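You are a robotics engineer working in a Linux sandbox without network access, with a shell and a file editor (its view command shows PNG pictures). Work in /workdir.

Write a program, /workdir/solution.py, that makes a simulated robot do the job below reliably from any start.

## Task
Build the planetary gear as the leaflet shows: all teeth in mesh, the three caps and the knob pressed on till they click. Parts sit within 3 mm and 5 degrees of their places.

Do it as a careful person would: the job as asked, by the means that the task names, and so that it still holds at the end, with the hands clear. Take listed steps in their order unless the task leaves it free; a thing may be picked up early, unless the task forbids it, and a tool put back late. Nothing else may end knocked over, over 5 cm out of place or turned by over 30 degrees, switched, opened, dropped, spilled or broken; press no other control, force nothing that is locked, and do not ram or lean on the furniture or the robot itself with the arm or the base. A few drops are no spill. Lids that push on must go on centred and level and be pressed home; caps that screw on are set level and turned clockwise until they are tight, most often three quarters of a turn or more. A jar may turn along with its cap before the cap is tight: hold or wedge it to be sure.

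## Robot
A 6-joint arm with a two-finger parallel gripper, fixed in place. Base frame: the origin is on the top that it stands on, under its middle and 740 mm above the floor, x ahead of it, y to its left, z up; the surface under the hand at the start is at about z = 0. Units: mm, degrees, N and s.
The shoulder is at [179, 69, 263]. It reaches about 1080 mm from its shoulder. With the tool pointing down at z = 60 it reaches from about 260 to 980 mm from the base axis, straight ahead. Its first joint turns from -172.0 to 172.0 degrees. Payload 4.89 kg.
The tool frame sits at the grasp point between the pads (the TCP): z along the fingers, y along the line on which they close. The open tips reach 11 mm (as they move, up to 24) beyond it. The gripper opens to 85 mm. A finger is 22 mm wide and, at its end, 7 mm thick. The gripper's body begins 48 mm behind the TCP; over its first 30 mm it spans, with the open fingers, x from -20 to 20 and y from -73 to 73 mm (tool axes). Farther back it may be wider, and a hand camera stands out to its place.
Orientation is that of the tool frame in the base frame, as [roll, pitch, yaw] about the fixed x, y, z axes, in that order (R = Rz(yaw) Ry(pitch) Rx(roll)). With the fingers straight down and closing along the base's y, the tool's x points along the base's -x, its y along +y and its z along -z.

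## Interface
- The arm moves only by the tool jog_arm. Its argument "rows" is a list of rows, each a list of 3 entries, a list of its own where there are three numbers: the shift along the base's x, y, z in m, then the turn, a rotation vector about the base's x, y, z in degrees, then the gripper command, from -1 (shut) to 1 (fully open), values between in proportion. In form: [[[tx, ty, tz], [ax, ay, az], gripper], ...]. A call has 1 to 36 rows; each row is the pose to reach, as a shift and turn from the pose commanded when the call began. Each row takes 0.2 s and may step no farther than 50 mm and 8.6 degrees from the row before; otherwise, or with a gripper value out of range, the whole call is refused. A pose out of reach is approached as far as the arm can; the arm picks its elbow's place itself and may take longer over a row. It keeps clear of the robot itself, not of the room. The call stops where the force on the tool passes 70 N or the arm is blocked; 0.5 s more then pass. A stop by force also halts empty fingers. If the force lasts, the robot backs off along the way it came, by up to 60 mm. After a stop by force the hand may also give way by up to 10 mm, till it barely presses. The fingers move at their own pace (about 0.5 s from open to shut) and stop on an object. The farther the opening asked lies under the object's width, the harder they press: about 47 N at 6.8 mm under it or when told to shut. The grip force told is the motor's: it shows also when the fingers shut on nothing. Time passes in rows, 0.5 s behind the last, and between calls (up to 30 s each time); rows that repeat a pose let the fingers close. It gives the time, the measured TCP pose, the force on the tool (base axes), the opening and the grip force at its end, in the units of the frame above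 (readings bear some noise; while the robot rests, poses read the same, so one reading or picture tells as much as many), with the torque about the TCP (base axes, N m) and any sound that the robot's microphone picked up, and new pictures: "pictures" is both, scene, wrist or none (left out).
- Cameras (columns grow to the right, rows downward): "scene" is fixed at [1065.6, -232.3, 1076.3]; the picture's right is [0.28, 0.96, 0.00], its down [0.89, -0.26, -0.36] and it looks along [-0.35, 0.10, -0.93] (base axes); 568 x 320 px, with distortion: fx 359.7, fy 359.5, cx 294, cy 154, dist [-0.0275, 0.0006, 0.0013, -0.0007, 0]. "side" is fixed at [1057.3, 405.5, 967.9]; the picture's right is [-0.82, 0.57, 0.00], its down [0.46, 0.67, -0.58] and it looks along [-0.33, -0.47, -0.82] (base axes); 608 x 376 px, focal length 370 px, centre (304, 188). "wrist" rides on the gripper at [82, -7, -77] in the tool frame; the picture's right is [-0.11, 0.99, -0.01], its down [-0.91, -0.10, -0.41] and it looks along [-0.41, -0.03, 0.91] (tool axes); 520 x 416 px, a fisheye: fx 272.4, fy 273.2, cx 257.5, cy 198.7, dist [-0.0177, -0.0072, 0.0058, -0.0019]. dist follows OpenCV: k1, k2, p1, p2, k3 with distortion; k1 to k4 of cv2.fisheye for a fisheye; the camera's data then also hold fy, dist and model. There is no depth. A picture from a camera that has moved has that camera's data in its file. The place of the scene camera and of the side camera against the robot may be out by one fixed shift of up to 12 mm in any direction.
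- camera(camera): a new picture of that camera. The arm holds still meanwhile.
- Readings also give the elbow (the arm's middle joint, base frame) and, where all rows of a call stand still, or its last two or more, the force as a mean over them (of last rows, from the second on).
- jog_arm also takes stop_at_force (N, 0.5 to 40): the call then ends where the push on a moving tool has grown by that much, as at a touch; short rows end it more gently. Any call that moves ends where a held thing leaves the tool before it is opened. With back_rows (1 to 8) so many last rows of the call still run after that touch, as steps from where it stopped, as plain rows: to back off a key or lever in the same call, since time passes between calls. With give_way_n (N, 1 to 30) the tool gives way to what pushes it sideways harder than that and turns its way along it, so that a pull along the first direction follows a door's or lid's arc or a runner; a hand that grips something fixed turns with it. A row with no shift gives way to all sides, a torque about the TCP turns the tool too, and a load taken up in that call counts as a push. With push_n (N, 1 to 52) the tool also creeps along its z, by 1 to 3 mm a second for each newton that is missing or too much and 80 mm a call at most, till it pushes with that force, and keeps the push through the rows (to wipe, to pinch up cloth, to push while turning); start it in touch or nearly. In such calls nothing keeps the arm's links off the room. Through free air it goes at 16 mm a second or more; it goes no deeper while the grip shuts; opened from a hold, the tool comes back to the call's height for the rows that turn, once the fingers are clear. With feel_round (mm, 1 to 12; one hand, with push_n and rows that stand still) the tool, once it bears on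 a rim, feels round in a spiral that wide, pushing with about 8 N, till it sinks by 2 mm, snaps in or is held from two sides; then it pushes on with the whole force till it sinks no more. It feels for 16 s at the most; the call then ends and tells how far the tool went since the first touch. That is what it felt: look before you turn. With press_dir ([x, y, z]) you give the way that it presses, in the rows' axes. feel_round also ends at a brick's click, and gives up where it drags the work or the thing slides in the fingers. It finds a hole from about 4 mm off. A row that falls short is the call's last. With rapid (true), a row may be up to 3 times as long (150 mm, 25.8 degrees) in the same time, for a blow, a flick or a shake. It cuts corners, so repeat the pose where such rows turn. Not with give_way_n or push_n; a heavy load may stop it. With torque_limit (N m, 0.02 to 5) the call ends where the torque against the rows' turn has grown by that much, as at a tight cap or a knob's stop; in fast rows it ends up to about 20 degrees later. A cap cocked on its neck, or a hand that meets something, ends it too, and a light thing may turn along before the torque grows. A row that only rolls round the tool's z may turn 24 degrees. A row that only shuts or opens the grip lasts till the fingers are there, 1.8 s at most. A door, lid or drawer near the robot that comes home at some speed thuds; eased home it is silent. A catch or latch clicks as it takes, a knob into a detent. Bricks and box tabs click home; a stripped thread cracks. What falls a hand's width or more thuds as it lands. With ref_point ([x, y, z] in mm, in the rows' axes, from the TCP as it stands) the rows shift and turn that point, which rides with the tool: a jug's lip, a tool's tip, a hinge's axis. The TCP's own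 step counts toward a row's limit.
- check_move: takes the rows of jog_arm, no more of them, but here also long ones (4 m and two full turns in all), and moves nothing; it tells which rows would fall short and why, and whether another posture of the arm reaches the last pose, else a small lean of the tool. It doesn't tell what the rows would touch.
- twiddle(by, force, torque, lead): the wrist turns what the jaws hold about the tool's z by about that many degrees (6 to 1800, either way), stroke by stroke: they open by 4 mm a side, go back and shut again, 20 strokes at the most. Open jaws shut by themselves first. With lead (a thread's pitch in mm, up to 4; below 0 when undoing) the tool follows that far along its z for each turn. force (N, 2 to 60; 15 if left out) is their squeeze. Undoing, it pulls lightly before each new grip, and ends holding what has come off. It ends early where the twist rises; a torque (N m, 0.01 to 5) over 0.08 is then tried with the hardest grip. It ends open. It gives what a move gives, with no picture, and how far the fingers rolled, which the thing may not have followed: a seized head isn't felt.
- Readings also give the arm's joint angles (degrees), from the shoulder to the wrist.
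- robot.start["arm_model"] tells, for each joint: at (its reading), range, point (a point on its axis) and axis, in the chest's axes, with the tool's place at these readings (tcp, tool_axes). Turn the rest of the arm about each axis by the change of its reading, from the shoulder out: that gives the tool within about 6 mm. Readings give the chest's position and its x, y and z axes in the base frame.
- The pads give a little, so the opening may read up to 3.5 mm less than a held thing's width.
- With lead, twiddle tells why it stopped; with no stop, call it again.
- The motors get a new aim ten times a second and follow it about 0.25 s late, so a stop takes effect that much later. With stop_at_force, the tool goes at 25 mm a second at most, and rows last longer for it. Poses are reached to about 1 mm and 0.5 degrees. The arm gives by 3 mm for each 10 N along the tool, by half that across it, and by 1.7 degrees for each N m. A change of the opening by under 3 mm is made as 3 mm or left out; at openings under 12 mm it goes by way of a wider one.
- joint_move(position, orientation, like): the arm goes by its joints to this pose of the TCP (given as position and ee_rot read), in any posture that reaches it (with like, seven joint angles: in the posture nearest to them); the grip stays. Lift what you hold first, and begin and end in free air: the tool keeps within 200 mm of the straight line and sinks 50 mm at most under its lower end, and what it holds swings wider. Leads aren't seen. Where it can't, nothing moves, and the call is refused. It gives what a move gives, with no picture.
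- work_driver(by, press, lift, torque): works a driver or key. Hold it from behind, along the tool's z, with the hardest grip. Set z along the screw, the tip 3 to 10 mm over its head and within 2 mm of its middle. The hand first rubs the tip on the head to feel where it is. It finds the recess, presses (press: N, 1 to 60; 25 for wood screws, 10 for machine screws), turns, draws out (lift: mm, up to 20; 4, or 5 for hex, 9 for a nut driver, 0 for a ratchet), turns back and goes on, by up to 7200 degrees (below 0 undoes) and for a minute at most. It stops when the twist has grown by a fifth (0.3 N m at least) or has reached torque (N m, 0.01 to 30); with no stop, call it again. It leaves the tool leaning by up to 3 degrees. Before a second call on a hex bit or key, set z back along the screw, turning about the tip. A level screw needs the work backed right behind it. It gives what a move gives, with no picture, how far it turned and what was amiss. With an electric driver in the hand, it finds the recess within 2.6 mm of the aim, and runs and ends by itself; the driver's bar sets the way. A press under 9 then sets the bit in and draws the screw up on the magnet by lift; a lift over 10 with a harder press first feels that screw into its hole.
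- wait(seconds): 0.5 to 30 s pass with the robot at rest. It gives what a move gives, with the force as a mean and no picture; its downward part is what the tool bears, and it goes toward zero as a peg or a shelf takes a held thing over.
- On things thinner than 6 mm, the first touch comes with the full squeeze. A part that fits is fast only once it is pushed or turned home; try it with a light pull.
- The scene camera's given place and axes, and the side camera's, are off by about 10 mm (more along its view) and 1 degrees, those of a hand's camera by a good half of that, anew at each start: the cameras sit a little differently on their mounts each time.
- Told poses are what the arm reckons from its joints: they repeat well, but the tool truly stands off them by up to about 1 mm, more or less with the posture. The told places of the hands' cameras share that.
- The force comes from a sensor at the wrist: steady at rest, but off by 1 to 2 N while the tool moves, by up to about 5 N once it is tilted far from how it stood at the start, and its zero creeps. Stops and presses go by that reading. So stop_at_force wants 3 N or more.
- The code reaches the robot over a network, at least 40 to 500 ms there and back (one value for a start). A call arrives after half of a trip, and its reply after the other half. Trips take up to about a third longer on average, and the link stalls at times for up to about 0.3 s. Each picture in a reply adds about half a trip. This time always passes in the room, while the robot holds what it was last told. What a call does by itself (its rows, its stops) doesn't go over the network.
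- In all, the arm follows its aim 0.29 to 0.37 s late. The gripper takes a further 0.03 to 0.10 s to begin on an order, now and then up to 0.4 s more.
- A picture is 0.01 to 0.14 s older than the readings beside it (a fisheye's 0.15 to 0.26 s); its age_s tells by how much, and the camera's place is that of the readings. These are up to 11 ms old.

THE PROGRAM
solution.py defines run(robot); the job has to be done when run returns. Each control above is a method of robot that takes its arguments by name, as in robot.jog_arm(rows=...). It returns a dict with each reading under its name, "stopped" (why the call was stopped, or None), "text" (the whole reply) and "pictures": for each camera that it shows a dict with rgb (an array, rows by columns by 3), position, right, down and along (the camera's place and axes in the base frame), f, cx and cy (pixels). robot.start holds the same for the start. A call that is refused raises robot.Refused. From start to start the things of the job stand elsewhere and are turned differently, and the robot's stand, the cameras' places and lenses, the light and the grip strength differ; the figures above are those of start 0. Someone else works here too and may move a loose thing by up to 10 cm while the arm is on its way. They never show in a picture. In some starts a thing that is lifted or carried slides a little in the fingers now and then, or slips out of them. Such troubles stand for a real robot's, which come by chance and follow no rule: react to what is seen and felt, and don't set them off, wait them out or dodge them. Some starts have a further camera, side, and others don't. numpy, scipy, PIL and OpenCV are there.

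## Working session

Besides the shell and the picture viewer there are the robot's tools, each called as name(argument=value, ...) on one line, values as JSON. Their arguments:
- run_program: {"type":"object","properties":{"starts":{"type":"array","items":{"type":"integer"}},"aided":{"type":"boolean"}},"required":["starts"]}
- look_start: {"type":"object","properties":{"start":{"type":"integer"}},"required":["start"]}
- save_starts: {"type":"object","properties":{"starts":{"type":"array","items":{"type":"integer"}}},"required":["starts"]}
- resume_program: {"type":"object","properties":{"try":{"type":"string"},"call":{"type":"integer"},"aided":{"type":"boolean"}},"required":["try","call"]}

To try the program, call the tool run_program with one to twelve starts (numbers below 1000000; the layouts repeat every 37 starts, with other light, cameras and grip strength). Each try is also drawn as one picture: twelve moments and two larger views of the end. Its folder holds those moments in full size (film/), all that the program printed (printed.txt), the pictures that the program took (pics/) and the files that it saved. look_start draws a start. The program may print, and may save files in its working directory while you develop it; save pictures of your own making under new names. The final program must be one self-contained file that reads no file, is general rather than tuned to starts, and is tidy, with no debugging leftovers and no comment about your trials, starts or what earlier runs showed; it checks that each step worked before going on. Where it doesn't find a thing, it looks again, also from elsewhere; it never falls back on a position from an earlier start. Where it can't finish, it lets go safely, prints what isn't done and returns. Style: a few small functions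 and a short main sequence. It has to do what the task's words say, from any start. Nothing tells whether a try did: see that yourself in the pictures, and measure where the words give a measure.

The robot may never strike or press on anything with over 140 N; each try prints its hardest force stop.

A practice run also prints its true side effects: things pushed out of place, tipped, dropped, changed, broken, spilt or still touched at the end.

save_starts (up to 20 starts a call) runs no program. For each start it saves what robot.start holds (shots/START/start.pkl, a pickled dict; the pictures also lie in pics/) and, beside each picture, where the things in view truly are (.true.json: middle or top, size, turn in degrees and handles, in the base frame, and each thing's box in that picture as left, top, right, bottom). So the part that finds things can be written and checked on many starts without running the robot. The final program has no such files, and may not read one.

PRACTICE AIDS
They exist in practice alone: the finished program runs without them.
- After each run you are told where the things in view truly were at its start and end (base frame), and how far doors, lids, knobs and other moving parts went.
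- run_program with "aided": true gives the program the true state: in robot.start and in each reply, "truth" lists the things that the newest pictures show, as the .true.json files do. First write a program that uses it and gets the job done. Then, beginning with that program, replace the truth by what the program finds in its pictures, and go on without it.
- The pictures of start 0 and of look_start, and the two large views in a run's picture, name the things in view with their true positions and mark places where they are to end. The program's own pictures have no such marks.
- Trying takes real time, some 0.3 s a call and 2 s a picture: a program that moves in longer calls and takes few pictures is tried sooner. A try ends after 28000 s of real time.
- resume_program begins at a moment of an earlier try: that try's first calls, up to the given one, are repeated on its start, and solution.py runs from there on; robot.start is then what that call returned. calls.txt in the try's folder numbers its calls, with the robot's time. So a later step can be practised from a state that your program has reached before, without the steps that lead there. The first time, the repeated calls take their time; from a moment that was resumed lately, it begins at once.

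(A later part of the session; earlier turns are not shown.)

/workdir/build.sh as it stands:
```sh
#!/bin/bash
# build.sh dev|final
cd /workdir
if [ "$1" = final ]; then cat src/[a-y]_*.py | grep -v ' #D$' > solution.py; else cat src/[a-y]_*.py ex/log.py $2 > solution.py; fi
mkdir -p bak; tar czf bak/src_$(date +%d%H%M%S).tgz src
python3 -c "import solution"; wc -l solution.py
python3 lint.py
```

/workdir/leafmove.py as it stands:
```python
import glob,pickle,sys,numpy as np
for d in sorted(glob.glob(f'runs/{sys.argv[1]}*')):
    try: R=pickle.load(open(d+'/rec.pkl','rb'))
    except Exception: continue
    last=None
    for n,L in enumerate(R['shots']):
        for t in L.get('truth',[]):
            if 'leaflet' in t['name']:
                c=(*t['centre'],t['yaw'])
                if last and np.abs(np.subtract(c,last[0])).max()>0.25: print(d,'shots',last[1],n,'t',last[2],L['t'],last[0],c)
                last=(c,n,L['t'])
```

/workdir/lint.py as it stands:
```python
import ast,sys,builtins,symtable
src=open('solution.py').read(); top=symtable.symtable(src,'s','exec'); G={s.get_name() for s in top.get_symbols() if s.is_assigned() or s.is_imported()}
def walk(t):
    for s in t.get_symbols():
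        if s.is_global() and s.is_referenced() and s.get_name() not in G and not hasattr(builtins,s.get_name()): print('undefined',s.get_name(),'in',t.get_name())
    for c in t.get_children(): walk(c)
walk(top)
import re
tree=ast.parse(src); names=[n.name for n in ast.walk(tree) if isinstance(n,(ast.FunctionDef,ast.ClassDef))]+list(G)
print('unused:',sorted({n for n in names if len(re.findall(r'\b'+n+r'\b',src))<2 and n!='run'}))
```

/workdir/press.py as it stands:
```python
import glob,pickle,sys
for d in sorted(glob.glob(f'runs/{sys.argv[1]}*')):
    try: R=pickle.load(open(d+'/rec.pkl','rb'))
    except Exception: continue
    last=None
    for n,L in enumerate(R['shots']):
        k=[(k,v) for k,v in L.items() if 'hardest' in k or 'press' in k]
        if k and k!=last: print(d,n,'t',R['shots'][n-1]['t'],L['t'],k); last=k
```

run_program(starts=[112,38,52,71,55,89], aided=true)

```text
start 112: the program ran to its end; ended at 617 s after 372 calls; force stops 0; side effects: none; picture: runs/029_start112/film.png
truly, at the start (base frame, mm): ring gear middle [683.0, -172.0, 0.0], turned 49.0 degrees; planet gear middle [805.0, 622.0, 6.0], turned -87.0 degrees; planet gear middle [783.0, 319.0, 6.0], turned 43.0 degrees; planet gear middle [626.0, 331.0, 6.0], turned 61.0 degrees; sun gear middle [686.0, 33.0, 26.0], turned -141.0 degrees; planet carrier middle [674.0, 509.0, -2.0], turned 21.0 degrees; axle cap middle [899.0, 239.0, 1.0], turned -138.0 degrees; axle cap middle [761.0, 51.0, 1.0], turned -52.0 degrees; axle cap middle [872.0, 54.0, 1.0], turned -90.0 degrees; drive knob middle [910.0, 557.0, 5.0], turned -106.0 degrees; gear leaflet middle [461.0, 272.0, 124.0], turned 83.0 degrees
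truly, at the end (base frame, mm): ring gear middle [746.0, 188.0, 12.0], turned 47.0 degrees; planet gear middle [769.0, 220.0, 17.0], turned -100.0 degrees; planet gear middle [707.0, 190.0, 17.0], turned -5.0 degrees; planet gear middle [764.0, 151.0, 17.0], turned 138.0 degrees; sun gear middle [747.0, 187.0, 38.0], turned -138.0 degrees; planet carrier middle [752.0, 195.0, 36.0], turned -34.0 degrees; axle cap middle [764.0, 151.0, 49.0], turned -73.0 degrees; axle cap middle [707.0, 190.0, 49.0], turned -144.0 degrees; axle cap middle [769.0, 220.0, 49.0], turned -124.0 degrees; drive knob middle [747.0, 187.0, 74.0], turned -30.0 degrees; gear leaflet middle [461.0, 272.0, 124.0], turned 83.0 degrees
Going on with the ring: the part slipped out of the fingers.
Going on with the planet: the planet seems to have moved.
The planetary gear is built.

start 38: the program ran to its end; ended at 490 s after 312 calls; force stops 0; side effects: none; picture: runs/029_start38/film.png
truly, at the start (base frame, mm): ring gear middle [683.0, -172.0, 0.0], turned 49.0 degrees; planet gear middle [805.0, 622.0, 6.0], turned -87.0 degrees; planet gear middle [783.0, 319.0, 6.0], turned 43.0 degrees; planet gear middle [626.0, 331.0, 6.0], turned 61.0 degrees; sun gear middle [686.0, 32.0, 26.0], turned -141.0 degrees; planet carrier middle [674.0, 509.0, -2.0], turned 21.0 degrees; axle cap middle [899.0, 239.0, 1.0], turned -138.0 degrees; axle cap middle [761.0, 51.0, 1.0], turned -52.0 degrees; axle cap middle [872.0, 54.0, 1.0], turned -90.0 degrees; drive knob middle [910.0, 557.0, 5.0], turned -106.0 degrees
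truly, at the end (base frame, mm): ring gear middle [747.0, 187.0, 12.0], turned 91.0 degrees; planet gear middle [769.0, 219.0, 17.0], turned -98.0 degrees; planet gear middle [707.0, 190.0, 17.0], turned -50.0 degrees; planet gear middle [764.0, 151.0, 17.0], turned -50.0 degrees; sun gear middle [747.0, 187.0, 38.0], turned -112.0 degrees; planet carrier middle [752.0, 195.0, 36.0], turned -34.0 degrees; axle cap middle [764.0, 151.0, 49.0], turned -69.0 degrees; axle cap middle [707.0, 190.0, 49.0], turned -152.0 degrees; axle cap middle [769.0, 220.0, 49.0], turned -122.0 degrees; drive knob middle [747.0, 187.0, 74.0], turned -27.0 degrees; gear leaflet middle [461.0, 272.0, 124.0], turned 83.0 degrees
The planetary gear is built.

start 52: the program ran to its end; ended at 498 s after 310 calls; force stops 0; side effects: none; picture: runs/029_start52/film.png
truly, at the start (base frame, mm): ring gear middle [698.0, -48.0, 3.0], turned -147.0 degrees; planet gear middle [579.0, 457.0, 9.0], turned -34.0 degrees; planet gear middle [780.0, 568.0, 9.0], turned 53.0 degrees; planet gear middle [830.0, 688.0, 9.0], turned 45.0 degrees; sun gear middle [863.0, 174.0, 31.0], turned -5.0 degrees; planet carrier middle [599.0, 611.0, 1.0], turned -142.0 degrees; axle cap middle [938.0, 104.0, 4.0], turned 62.0 degrees; axle cap middle [877.0, 327.0, 4.0], turned -92.0 degrees; axle cap middle [704.0, 129.0, 4.0], turned -13.0 degrees; drive knob middle [931.0, 525.0, 8.0], turned 0.0 degrees; gear leaflet middle [445.0, 171.0, 122.0], turned 88.0 degrees
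truly, at the end (base frame, mm): ring gear middle [732.0, 301.0, 15.0], turned 22.0 degrees; planet gear middle [690.0, 299.0, 22.0], turned -64.0 degrees; planet gear middle [754.0, 265.0, 22.0], turned 81.0 degrees; planet gear middle [752.0, 337.0, 22.0], turned -86.0 degrees; sun gear middle [732.0, 300.0, 43.0], turned 8.0 degrees; planet carrier middle [738.0, 291.0, 41.0], turned -148.0 degrees; axle cap middle [752.0, 337.0, 54.0], turned 50.0 degrees; axle cap middle [690.0, 299.0, 54.0], turned 45.0 degrees; axle cap middle [754.0, 264.0, 54.0], turned -28.0 degrees; drive knob middle [732.0, 300.0, 80.0], turned 88.0 degrees; gear leaflet middle [445.0, 171.0, 122.0], turned 88.0 degrees
The planetary gear is built.

start 71: the program ran to its end; ended at 534 s after 319 calls; force stops 0; side effects: none; picture: runs/029_start71/film.png
truly, at the start (base frame, mm): ring gear middle [618.0, -437.0, 4.0], turned -79.0 degrees; planet gear middle [642.0, 1.0, 10.0], turned 146.0 degrees; planet gear middle [915.0, -20.0, 10.0], turned 137.0 degrees; planet gear middle [597.0, -60.0, 10.0], turned -60.0 degrees; sun gear middle [526.0, -242.0, 31.0], turned -35.0 degrees; planet carrier middle [693.0, 192.0, 2.0], turned 63.0 degrees; axle cap middle [770.0, -118.0, 5.0], turned 103.0 degrees; axle cap middle [962.0, -410.0, 5.0], turned 136.0 degrees; axle cap middle [807.0, -427.0, 5.0], turned -100.0 degrees; drive knob middle [773.0, 129.0, 9.0], turned -55.0 degrees; gear leaflet middle [372.0, -194.0, 135.0], turned 88.0 degrees
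truly, at the end (base frame, mm): ring gear middle [662.0, -208.0, 16.0], turned -34.0 degrees; planet gear middle [682.0, -243.0, 22.0], turned -143.0 degrees; planet gear middle [683.0, -173.0, 22.0], turned 122.0 degrees; planet gear middle [622.0, -207.0, 22.0], turned -144.0 degrees; sun gear middle [663.0, -208.0, 43.0], turned -19.0 degrees; planet carrier middle [668.0, -199.0, 40.0], turned -31.0 degrees; axle cap middle [683.0, -174.0, 54.0], turned 131.0 degrees; axle cap middle [682.0, -243.0, 54.0], turned -91.0 degrees; axle cap middle [622.0, -207.0, 54.0], turned -150.0 degrees; drive knob middle [663.0, -208.0, 79.0], turned -84.0 degrees; gear leaflet middle [372.0, -194.0, 135.0], turned 88.0 degrees
The planetary gear is built.

start 55: the program ran to its end; ended at 738 s after 379 calls; force stops 0; side effects: none; picture: runs/029_start55/film.png
truly, at the start (base frame, mm): ring gear middle [668.0, -95.0, 5.0], turned 45.0 degrees; planet gear middle [730.0, 449.0, 11.0], turned 109.0 degrees; planet gear middle [629.0, 752.0, 11.0], turned 66.0 degrees; planet gear middle [900.0, 568.0, 11.0], turned 67.0 degrees; sun gear middle [779.0, 146.0, 31.0], turned -167.0 degrees; planet carrier middle [436.0, 624.0, 3.0], turned 23.0 degrees; axle cap middle [646.0, 187.0, 6.0], turned -90.0 degrees; axle cap middle [571.0, 417.0, 6.0], turned -42.0 degrees; axle cap middle [833.0, 28.0, 6.0], turned -141.0 degrees; drive knob middle [616.0, 155.0, 10.0], turned 133.0 degrees
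truly, at the end (base frame, mm): ring gear middle [664.0, 288.0, 17.0], turned 157.0 degrees; planet gear middle [625.0, 288.0, 23.0], turned 54.0 degrees; planet gear middle [684.0, 323.0, 23.0], turned 54.0 degrees; planet gear middle [684.0, 254.0, 23.0], turned 125.0 degrees; sun gear middle [665.0, 288.0, 43.0], turned -140.0 degrees; planet carrier middle [669.0, 297.0, 41.0], turned -29.0 degrees; axle cap middle [684.0, 254.0, 54.0], turned -70.0 degrees; axle cap middle [625.0, 288.0, 54.0], turned 15.0 degrees; axle cap middle [683.0, 323.0, 54.0], turned 175.0 degrees; drive knob middle [665.0, 288.0, 78.0], turned 147.0 degrees; gear leaflet middle [374.0, 199.0, 135.0], turned 92.0 degrees
Going on with the knob: the knob seems to have moved.
Going on with the knob: the part slipped out of the fingers.
The planetary gear is built.

start 89: the program ran to its end; ended at 511 s after 319 calls; force stops 0; side effects: none; picture: runs/029_start89/film.png
truly, at the start (base frame, mm): ring gear middle [698.0, -48.0, 3.0], turned -147.0 degrees; planet gear middle [579.0, 457.0, 9.0], turned -34.0 degrees; planet gear middle [781.0, 567.0, 9.0], turned 53.0 degrees; planet gear middle [830.0, 688.0, 9.0], turned 45.0 degrees; sun gear middle [863.0, 173.0, 31.0], turned -5.0 degrees; planet carrier middle [599.0, 611.0, 1.0], turned -142.0 degrees; axle cap middle [938.0, 103.0, 4.0], turned 62.0 degrees; axle cap middle [877.0, 327.0, 4.0], turned -92.0 degrees; axle cap middle [704.0, 129.0, 4.0], turned -13.0 degrees; drive knob middle [931.0, 524.0, 8.0], turned 0.0 degrees; gear leaflet middle [445.0, 171.0, 122.0], turned 88.0 degrees
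truly, at the end (base frame, mm): ring gear middle [733.0, 299.0, 15.0], turned 155.0 degrees; planet gear middle [691.0, 298.0, 22.0], turned -25.0 degrees; planet gear middle [754.0, 264.0, 22.0], turned 94.0 degrees; planet gear middle [752.0, 336.0, 22.0], turned 46.0 degrees; sun gear middle [732.0, 299.0, 43.0], turned -9.0 degrees; planet carrier middle [738.0, 290.0, 41.0], turned -148.0 degrees; axle cap middle [752.0, 336.0, 54.0], turned 46.0 degrees; axle cap middle [690.0, 298.0, 54.0], turned 38.0 degrees; axle cap middle [754.0, 264.0, 54.0], turned -28.0 degrees; drive knob middle [732.0, 299.0, 80.0], turned 88.0 degrees; gear leaflet middle [445.0, 171.0, 122.0], turned 88.0 degrees
Going on with the planet: the planet seems to have moved.
The planetary gear is built.
```

```bash
cd /workdir && python leafmove.py 029; python press.py 029; ./build.sh final && cp solution.py final_030.py && awk 'length>120' solution.py | wc -l && grep -c -E "truth|pickle|KEEP|\blog\(" solution.py; grep -n -E "[^.]\blog\(" solution.py; ls runs/026_start111/pics | head -30
```

```text
1432 solution.py
unused: []
0
3
000_scene.json
000_scene.png
000_side.json
000_side.png
000_wrist.json
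000_wrist.png
002_scene.json
002_scene.png
003_side.json
003_side.png
004_wrist.json
004_wrist.png
008_wrist.json
008_wrist.png
012_wrist.json
012_wrist.png
016_wrist.json
016_wrist.png
020_wrist.json
020_wrist.png
024_wrist.json
024_wrist.png
027_wrist.json
027_wrist.png
031_wrist.json
031_wrist.png
036_wrist.json
036_wrist.png
040_wrist.json
040_wrist.png
```

run_program(starts=[123,124,125,126,127,128,129,130,131,132,133,134], aided=false)

```text
start 123: the program ran to its end; ended at 460 s after 302 calls; force stops 0; side effects: none; picture: runs/030_start123/film.png
truly, at the start (base frame, mm): ring gear middle [675.0, -333.0, 2.0], turned 57.0 degrees; planet gear middle [860.0, 163.0, 8.0], turned -168.0 degrees; planet gear middle [570.0, 417.0, 8.0], turned 47.0 degrees; planet gear middle [842.0, 23.0, 8.0], turned -114.0 degrees; sun gear middle [878.0, -156.0, 29.0], turned -12.0 degrees; planet carrier middle [626.0, 269.0, 1.0], turned -43.0 degrees; axle cap middle [526.0, -135.0, 3.0], turned 48.0 degrees; axle cap middle [730.0, -118.0, 3.0], turned -134.0 degrees; axle cap middle [697.0, -129.0, 3.0], turned -74.0 degrees; drive knob middle [708.0, 435.0, 7.0], turned 77.0 degrees; gear leaflet middle [410.0, 161.0, 131.0], turned 82.0 degrees
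truly, at the end (base frame, mm): ring gear middle [671.0, 30.0, 14.0], turned -67.0 degrees; planet gear middle [686.0, -6.0, 20.0], turned -129.0 degrees; planet gear middle [695.0, 62.0, 20.0], turned 16.0 degrees; planet gear middle [632.0, 34.0, 20.0], turned -104.0 degrees; sun gear middle [671.0, 30.0, 40.0], turned -20.0 degrees; planet carrier middle [677.0, 38.0, 38.0], turned -37.0 degrees; axle cap middle [694.0, 62.0, 51.0], turned 55.0 degrees; axle cap middle [632.0, 34.0, 51.0], turned -125.0 degrees; axle cap middle [687.0, -6.0, 51.0], turned -38.0 degrees; drive knob middle [671.0, 30.0, 76.0], turned 37.0 degrees; gear leaflet middle [410.0, 161.0, 131.0], turned 82.0 degrees
The planetary gear is built.

start 124: the program ran to its end; ended at 764 s after 419 calls; force stops 0; side effects: none; picture: runs/030_start124/film.png
truly, at the start (base frame, mm): ring gear middle [625.0, -78.0, -2.0], turned 139.0 degrees; planet gear middle [769.0, 426.0, 4.0], turned -105.0 degrees; planet gear middle [885.0, 438.0, 4.0], turned 146.0 degrees; planet gear middle [863.0, 624.0, 4.0], turned -5.0 degrees; sun gear middle [781.0, 126.0, 24.0], turned -160.0 degrees; planet carrier middle [667.0, 585.0, -4.0], turned -74.0 degrees; axle cap middle [813.0, -75.0, -1.0], turned -92.0 degrees; axle cap middle [829.0, 174.0, -1.0], turned 26.0 degrees; axle cap middle [776.0, 358.0, -1.0], turned -166.0 degrees; drive knob middle [645.0, 414.0, 3.0], turned -36.0 degrees
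truly, at the end (base frame, mm): ring gear middle [704.0, 259.0, 10.0], turned 18.0 degrees; planet gear middle [666.0, 264.0, 15.0], turned -106.0 degrees; planet gear middle [720.0, 225.0, 15.0], turned -154.0 degrees; planet gear middle [727.0, 291.0, 15.0], turned 159.0 degrees; sun gear middle [704.0, 260.0, 35.0], turned -166.0 degrees; planet carrier middle [708.0, 251.0, 33.0], turned -156.0 degrees; axle cap middle [727.0, 290.0, 45.0], turned -10.0 degrees; axle cap middle [719.0, 225.0, 45.0], turned -10.0 degrees; axle cap middle [666.0, 264.0, 45.0], turned -66.0 degrees; drive knob middle [704.0, 260.0, 69.0], turned -73.0 degrees; gear leaflet middle [440.0, 304.0, 115.0], turned 80.0 degrees
Going on with the cap: the part slipped out of the fingers.
Going on with the cap: the cap has to be stood upright first.
Going on with the cap: the cap has to be stood upright first.
The planetary gear is built.

start 125: the program ran to its end; ended at 600 s after 336 calls; force stops 0; side effects: none; picture: runs/030_start125/film.png
truly, at the start (base frame, mm): ring gear middle [610.0, 3.0, -2.0], turned -165.0 degrees; planet gear middle [821.0, 392.0, 4.0], turned -4.0 degrees; planet gear middle [576.0, 660.0, 4.0], turned -166.0 degrees; planet gear middle [544.0, 215.0, 4.0], turned -1.0 degrees; sun gear middle [741.0, 79.0, 26.0], turned 35.0 degrees; planet carrier middle [654.0, 504.0, -4.0], turned -104.0 degrees; axle cap middle [790.0, 203.0, -1.0], turned -76.0 degrees; axle cap middle [665.0, 175.0, -1.0], turned -25.0 degrees; axle cap middle [700.0, 172.0, -1.0], turned 96.0 degrees; drive knob middle [853.0, 503.0, 3.0], turned 22.0 degrees; gear leaflet middle [392.0, 309.0, 121.0], turned 94.0 degrees
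truly, at the end (base frame, mm): ring gear middle [678.0, 329.0, 11.0], turned -151.0 degrees; planet gear middle [637.0, 326.0, 17.0], turned 27.0 degrees; planet gear middle [697.0, 368.0, 17.0], turned 122.0 degrees; planet gear middle [702.0, 294.0, 17.0], turned -70.0 degrees; sun gear middle [678.0, 330.0, 39.0], turned 51.0 degrees; planet carrier middle [684.0, 321.0, 36.0], turned -146.0 degrees; axle cap middle [697.0, 367.0, 50.0], turned -120.0 degrees; axle cap middle [636.0, 326.0, 50.0], turned -31.0 degrees; axle cap middle [702.0, 294.0, 50.0], turned 130.0 degrees; drive knob middle [678.0, 330.0, 76.0], turned 11.0 degrees; gear leaflet middle [392.0, 309.0, 121.0], turned 94.0 degrees
Going on with the ring: the part slipped out of the fingers.
The planetary gear is built.

start 126: the program ran to its end; ended at 529 s after 322 calls; force stops 0; side effects: none; picture: runs/030_start126/film.png
truly, at the start (base frame, mm): ring gear middle [698.0, -48.0, 3.0], turned -147.0 degrees; planet gear middle [579.0, 457.0, 9.0], turned -34.0 degrees; planet gear middle [780.0, 568.0, 9.0], turned 53.0 degrees; planet gear middle [830.0, 688.0, 9.0], turned 45.0 degrees; sun gear middle [863.0, 174.0, 31.0], turned -5.0 degrees; planet carrier middle [599.0, 611.0, 1.0], turned -142.0 degrees; axle cap middle [938.0, 104.0, 4.0], turned 62.0 degrees; axle cap middle [877.0, 327.0, 4.0], turned -92.0 degrees; axle cap middle [704.0, 129.0, 4.0], turned -13.0 degrees; drive knob middle [931.0, 525.0, 8.0], turned 0.0 degrees
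truly, at the end (base frame, mm): ring gear middle [732.0, 300.0, 15.0], turned 19.0 degrees; planet gear middle [690.0, 299.0, 22.0], turned -47.0 degrees; planet gear middle [754.0, 264.0, 22.0], turned 2.0 degrees; planet gear middle [752.0, 337.0, 22.0], turned -93.0 degrees; sun gear middle [732.0, 300.0, 43.0], turned 18.0 degrees; planet carrier middle [738.0, 291.0, 41.0], turned -148.0 degrees; axle cap middle [752.0, 337.0, 54.0], turned 42.0 degrees; axle cap middle [690.0, 299.0, 54.0], turned 50.0 degrees; axle cap middle [754.0, 264.0, 54.0], turned -28.0 degrees; drive knob middle [732.0, 300.0, 80.0], turned 90.0 degrees; gear leaflet middle [445.0, 171.0, 122.0], turned 88.0 degrees
The planetary gear is built.

start 127: the program ran to its end; ended at 840 s after 434 calls; force stops 0; side effects: none; picture: runs/030_start127/film.png
truly, at the start (base frame, mm): ring gear middle [712.0, -55.0, 3.0], turned 78.0 degrees; planet gear middle [628.0, 367.0, 9.0], turned -41.0 degrees; planet gear middle [752.0, 586.0, 9.0], turned 154.0 degrees; planet gear middle [861.0, 98.0, 9.0], turned 171.0 degrees; sun gear middle [975.0, -109.0, 28.0], turned 28.0 degrees; planet carrier middle [763.0, 435.0, 1.0], turned -51.0 degrees; axle cap middle [846.0, 235.0, 4.0], turned 113.0 degrees; axle cap middle [657.0, 481.0, 4.0], turned -61.0 degrees; axle cap middle [917.0, 190.0, 4.0], turned 92.0 degrees; drive knob middle [601.0, 241.0, 8.0], turned -179.0 degrees; gear leaflet middle [425.0, 234.0, 119.0], turned 87.0 degrees
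truly, at the end (base frame, mm): ring gear middle [719.0, 213.0, 14.0], turned -52.0 degrees; planet gear middle [737.0, 247.0, 20.0], turned 139.0 degrees; planet gear middle [738.0, 181.0, 20.0], turned 139.0 degrees; planet gear middle [681.0, 213.0, 20.0], turned -75.0 degrees; sun gear middle [719.0, 214.0, 39.0], turned 113.0 degrees; planet carrier middle [723.0, 222.0, 37.0], turned -30.0 degrees; axle cap middle [681.0, 213.0, 49.0], turned -110.0 degrees; axle cap middle [737.0, 246.0, 49.0], turned 40.0 degrees; axle cap middle [738.0, 181.0, 49.0], turned 123.0 degrees; drive knob middle [719.0, 214.0, 73.0], turned -163.0 degrees; gear leaflet middle [425.0, 234.0, 119.0], turned 87.0 degrees
Going on with the ring: the ring seems to have moved.
Going on with the planet: the part slipped out of the fingers.
Going on with the planet: the planet has to be stood upright first.
The planetary gear is built.

start 128: the program ran to its end; ended at 685 s after 420 calls; force stops 0; side effects: none; picture: runs/030_start128/film.png
truly, at the start (base frame, mm): ring gear middle [255.0, 796.0, 3.0], turned -71.0 degrees; planet gear middle [307.0, 226.0, 9.0], turned 96.0 degrees; planet gear middle [291.0, 436.0, 9.0], turned -92.0 degrees; planet gear middle [213.0, 388.0, 9.0], turned 150.0 degrees; sun gear middle [96.0, 605.0, 30.0], turned -22.0 degrees; planet carrier middle [-11.0, 399.0, 1.0], turned 3.0 degrees; axle cap middle [50.0, 532.0, 4.0], turned 176.0 degrees; axle cap middle [277.0, 966.0, 4.0], turned 77.0 degrees; axle cap middle [44.0, 761.0, 4.0], turned 20.0 degrees; drive knob middle [323.0, 316.0, 8.0], turned 168.0 degrees
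truly, at the end (base frame, mm): ring gear middle [220.0, 602.0, 15.0], turned -123.0 degrees; planet gear middle [201.0, 568.0, 21.0], turned 168.0 degrees; planet gear middle [260.0, 604.0, 21.0], turned -50.0 degrees; planet gear middle [199.0, 637.0, 21.0], turned 144.0 degrees; sun gear middle [220.0, 603.0, 41.0], turned -55.0 degrees; planet carrier middle [215.0, 612.0, 39.0], turned 32.0 degrees; axle cap middle [259.0, 604.0, 52.0], turned -128.0 degrees; axle cap middle [201.0, 568.0, 52.0], turned 68.0 degrees; axle cap middle [199.0, 637.0, 52.0], turned -58.0 degrees; drive knob middle [220.0, 603.0, 77.0], turned -156.0 degrees; gear leaflet middle [504.0, 580.0, 121.0], turned -82.0 degrees
Going on with the cap: the part slipped out of the fingers.
Going on with the cap: the cap has to be stood upright first.
The planetary gear is built.

start 129: the program ran to its end; ended at 492 s after 309 calls; force stops 0; side effects: none; picture: runs/030_start129/film.png
truly, at the start (base frame, mm): ring gear middle [668.0, -95.0, 5.0], turned 45.0 degrees; planet gear middle [730.0, 449.0, 11.0], turned 109.0 degrees; planet gear middle [629.0, 752.0, 11.0], turned 66.0 degrees; planet gear middle [900.0, 568.0, 11.0], turned 67.0 degrees; sun gear middle [779.0, 146.0, 31.0], turned -167.0 degrees; planet carrier middle [436.0, 624.0, 3.0], turned 23.0 degrees; axle cap middle [646.0, 187.0, 6.0], turned -90.0 degrees; axle cap middle [571.0, 417.0, 6.0], turned -42.0 degrees; axle cap middle [833.0, 28.0, 6.0], turned -141.0 degrees; drive knob middle [616.0, 155.0, 10.0], turned 133.0 degrees; gear leaflet middle [374.0, 199.0, 135.0], turned 92.0 degrees
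truly, at the end (base frame, mm): ring gear middle [664.0, 288.0, 17.0], turned 42.0 degrees; planet gear middle [625.0, 287.0, 23.0], turned 45.0 degrees; planet gear middle [683.0, 323.0, 23.0], turned 43.0 degrees; planet gear middle [685.0, 255.0, 23.0], turned 116.0 degrees; sun gear middle [664.0, 288.0, 43.0], turned -126.0 degrees; planet carrier middle [669.0, 297.0, 41.0], turned -29.0 degrees; axle cap middle [683.0, 323.0, 54.0], turned -112.0 degrees; axle cap middle [625.0, 288.0, 54.0], turned 17.0 degrees; axle cap middle [684.0, 254.0, 54.0], turned -173.0 degrees; drive knob middle [664.0, 288.0, 78.0], turned 133.0 degrees; gear leaflet middle [374.0, 199.0, 135.0], turned 92.0 degrees
The planetary gear is built.

start 130: the program ran to its end; ended at 509 s after 316 calls; force stops 0; side effects: none; picture: runs/030_start130/film.png
truly, at the start (base frame, mm): ring gear middle [585.0, -66.0, -3.0], turned 79.0 degrees; planet gear middle [540.0, 74.0, 3.0], turned -155.0 degrees; planet gear middle [807.0, 376.0, 3.0], turned 53.0 degrees; planet gear middle [557.0, 323.0, 3.0], turned -106.0 degrees; sun gear middle [944.0, -59.0, 25.0], turned 76.0 degrees; planet carrier middle [546.0, 453.0, -5.0], turned -76.0 degrees; axle cap middle [790.0, 115.0, -2.0], turned 56.0 degrees; axle cap middle [782.0, 303.0, -2.0], turned 129.0 degrees; axle cap middle [681.0, 554.0, -2.0], turned -144.0 degrees; drive knob middle [792.0, 43.0, 2.0], turned 93.0 degrees; gear leaflet middle [383.0, 221.0, 117.0], turned 91.0 degrees
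truly, at the end (base frame, mm): ring gear middle [675.0, 207.0, 10.0], turned 80.0 degrees; planet gear middle [698.0, 173.0, 16.0], turned -143.0 degrees; planet gear middle [694.0, 244.0, 16.0], turned -23.0 degrees; planet gear middle [634.0, 204.0, 16.0], turned 169.0 degrees; sun gear middle [676.0, 207.0, 37.0], turned 83.0 degrees; planet carrier middle [680.0, 217.0, 34.0], turned -26.0 degrees; axle cap middle [699.0, 173.0, 48.0], turned 33.0 degrees; axle cap middle [635.0, 204.0, 48.0], turned 134.0 degrees; axle cap middle [693.0, 244.0, 48.0], turned 132.0 degrees; drive knob middle [676.0, 207.0, 74.0], turned 115.0 degrees; gear leaflet middle [383.0, 221.0, 117.0], turned 91.0 degrees
The planetary gear is built.

start 131: the program ran to its end; ended at 464 s after 315 calls; force stops 0; side effects: none; picture: runs/030_start131/film.png
truly, at the start (base frame, mm): ring gear middle [552.0, -34.0, 4.0], turned -28.0 degrees; planet gear middle [667.0, 625.0, 10.0], turned 67.0 degrees; planet gear middle [817.0, 423.0, 10.0], turned 111.0 degrees; planet gear middle [621.0, 494.0, 10.0], turned -158.0 degrees; sun gear middle [787.0, -89.0, 31.0], turned 132.0 degrees; planet carrier middle [516.0, 600.0, 2.0], turned -148.0 degrees; axle cap middle [718.0, 157.0, 5.0], turned 138.0 degrees; axle cap middle [631.0, 120.0, 5.0], turned 1.0 degrees; axle cap middle [600.0, 728.0, 5.0], turned -160.0 degrees; drive knob middle [908.0, 235.0, 9.0], turned -114.0 degrees; gear leaflet middle [426.0, 302.0, 123.0], turned 85.0 degrees
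truly, at the end (base frame, mm): ring gear middle [677.0, 313.0, 16.0], turned -33.0 degrees; planet gear middle [697.0, 349.0, 22.0], turned -47.0 degrees; planet gear middle [637.0, 312.0, 22.0], turned -1.0 degrees; planet gear middle [699.0, 278.0, 22.0], turned -72.0 degrees; sun gear middle [678.0, 313.0, 43.0], turned 139.0 degrees; planet carrier middle [683.0, 304.0, 41.0], turned -148.0 degrees; axle cap middle [637.0, 312.0, 54.0], turned 47.0 degrees; axle cap middle [699.0, 278.0, 54.0], turned -8.0 degrees; axle cap middle [697.0, 348.0, 54.0], turned 160.0 degrees; drive knob middle [678.0, 313.0, 79.0], turned -108.0 degrees; gear leaflet middle [426.0, 302.0, 123.0], turned 85.0 degrees
The planetary gear is built.

start 132: the program ran to its end; ended at 552 s after 317 calls; force stops 0; side effects: none; picture: runs/030_start132/film.png
truly, at the start (base frame, mm): ring gear middle [644.0, 45.0, -2.0], turned 98.0 degrees; planet gear middle [856.0, 341.0, 4.0], turned 177.0 degrees; planet gear middle [808.0, 425.0, 4.0], turned 13.0 degrees; planet gear middle [640.0, 421.0, 4.0], turned -99.0 degrees; sun gear middle [544.0, 349.0, 25.0], turned 20.0 degrees; planet carrier middle [659.0, 537.0, -4.0], turned 122.0 degrees; axle cap middle [783.0, -35.0, -1.0], turned 162.0 degrees; axle cap middle [680.0, 700.0, -1.0], turned 110.0 degrees; axle cap middle [836.0, 214.0, -1.0], turned 162.0 degrees; drive knob middle [759.0, 126.0, 3.0], turned 165.0 degrees; gear leaflet middle [412.0, 311.0, 114.0], turned 88.0 degrees
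truly, at the end (base frame, mm): ring gear middle [698.0, 276.0, 10.0], turned 151.0 degrees; planet gear middle [720.0, 241.0, 16.0], turned 177.0 degrees; planet gear middle [717.0, 312.0, 16.0], turned 9.0 degrees; planet gear middle [657.0, 273.0, 16.0], turned 177.0 degrees; sun gear middle [698.0, 275.0, 37.0], turned 10.0 degrees; planet carrier middle [687.0, 275.0, 35.0], turned 92.0 degrees; axle cap middle [720.0, 241.0, 48.0], turned 140.0 degrees; axle cap middle [716.0, 312.0, 48.0], turned 79.0 degrees; axle cap middle [657.0, 273.0, 48.0], turned -134.0 degrees; drive knob middle [698.0, 275.0, 74.0], turned -150.0 degrees; gear leaflet middle [412.0, 311.0, 114.0], turned 88.0 degrees
The planetary gear is built.

start 133: the program ran to its end; ended at 653 s after 329 calls; force stops 0; side effects: none; picture: runs/030_start133/film.png
truly, at the start (base frame, mm): ring gear middle [177.0, -711.0, 6.0], turned -156.0 degrees; planet gear middle [611.0, -523.0, 12.0], turned 179.0 degrees; planet gear middle [819.0, -387.0, 12.0], turned -60.0 degrees; planet gear middle [703.0, -407.0, 12.0], turned -78.0 degrees; sun gear middle [124.0, -884.0, 33.0], turned 26.0 degrees; planet carrier middle [591.0, -431.0, 4.0], turned -157.0 degrees; axle cap middle [423.0, -799.0, 7.0], turned -135.0 degrees; axle cap middle [278.0, -854.0, 7.0], turned -115.0 degrees; axle cap middle [648.0, -618.0, 7.0], turned 63.0 degrees; drive knob middle [567.0, -672.0, 11.0], turned 21.0 degrees; gear leaflet middle [263.0, -364.0, 142.0], turned 43.0 degrees
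truly, at the end (base frame, mm): ring gear middle [437.0, -586.0, 18.0], turned -141.0 degrees; planet gear middle [409.0, -555.0, 24.0], turned 123.0 degrees; planet gear middle [476.0, -578.0, 24.0], turned -116.0 degrees; planet gear middle [423.0, -624.0, 24.0], turned 173.0 degrees; sun gear middle [436.0, -586.0, 45.0], turned 51.0 degrees; planet carrier middle [446.0, -584.0, 42.0], turned -79.0 degrees; axle cap middle [423.0, -624.0, 55.0], turned -77.0 degrees; axle cap middle [476.0, -577.0, 55.0], turned -103.0 degrees; axle cap middle [410.0, -555.0, 55.0], turned 162.0 degrees; drive knob middle [436.0, -586.0, 81.0], turned 19.0 degrees; gear leaflet middle [263.0, -364.0, 142.0], turned 43.0 degrees
Going on with the ring: the ring seems to have moved.
The planetary gear is built.

start 134: the program ran to its end; ended at 522 s after 323 calls; force stops 0; side effects: none; picture: runs/030_start134/film.png
truly, at the start (base frame, mm): ring gear middle [837.0, -399.0, 3.0], turned 120.0 degrees; planet gear middle [828.0, -264.0, 8.0], turned -169.0 degrees; planet gear middle [401.0, -399.0, 8.0], turned -175.0 degrees; planet gear middle [584.0, -131.0, 8.0], turned -44.0 degrees; sun gear middle [678.0, -135.0, 28.0], turned -110.0 degrees; planet carrier middle [105.0, -404.0, 1.0], turned 147.0 degrees; axle cap middle [680.0, -193.0, 4.0], turned 80.0 degrees; axle cap middle [236.0, -142.0, 4.0], turned 168.0 degrees; axle cap middle [911.0, -219.0, 4.0], turned 151.0 degrees; drive knob middle [452.0, -141.0, 7.0], turned -138.0 degrees; gear leaflet middle [510.0, -557.0, 134.0], turned -179.0 degrees
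truly, at the end (base frame, mm): ring gear middle [537.0, -279.0, 14.0], turned 142.0 degrees; planet gear middle [504.0, -260.0, 20.0], turned -102.0 degrees; planet gear middle [570.0, -259.0, 20.0], turned 162.0 degrees; planet gear middle [538.0, -317.0, 20.0], turned -126.0 degrees; sun gear middle [537.0, -279.0, 40.0], turned -162.0 degrees; planet carrier middle [538.0, -288.0, 37.0], turned -178.0 degrees; axle cap middle [538.0, -317.0, 50.0], turned 6.0 degrees; axle cap middle [570.0, -259.0, 50.0], turned -149.0 degrees; axle cap middle [504.0, -260.0, 50.0], turned -137.0 degrees; drive knob middle [537.0, -279.0, 74.0], turned -149.0 degrees; gear leaflet middle [510.0, -557.0, 134.0], turned -179.0 degrees
The planetary gear is built.
```

```bash
cd /workdir && python - <<'E'
import glob,cv2,numpy as np
ims=[]
for d in sorted(glob.glob('runs/026_*')):
    F=sorted(glob.glob(d+'/pics/*wrist.png'))
    ims.append(cv2.imread(F[8])[0:290,40:480])
cv2.imwrite('leaflets_026.png',np.vstack([np.hstack(ims[i:i+3]) for i in range(0,12,3)]))
E
```

```text
(no output)
```

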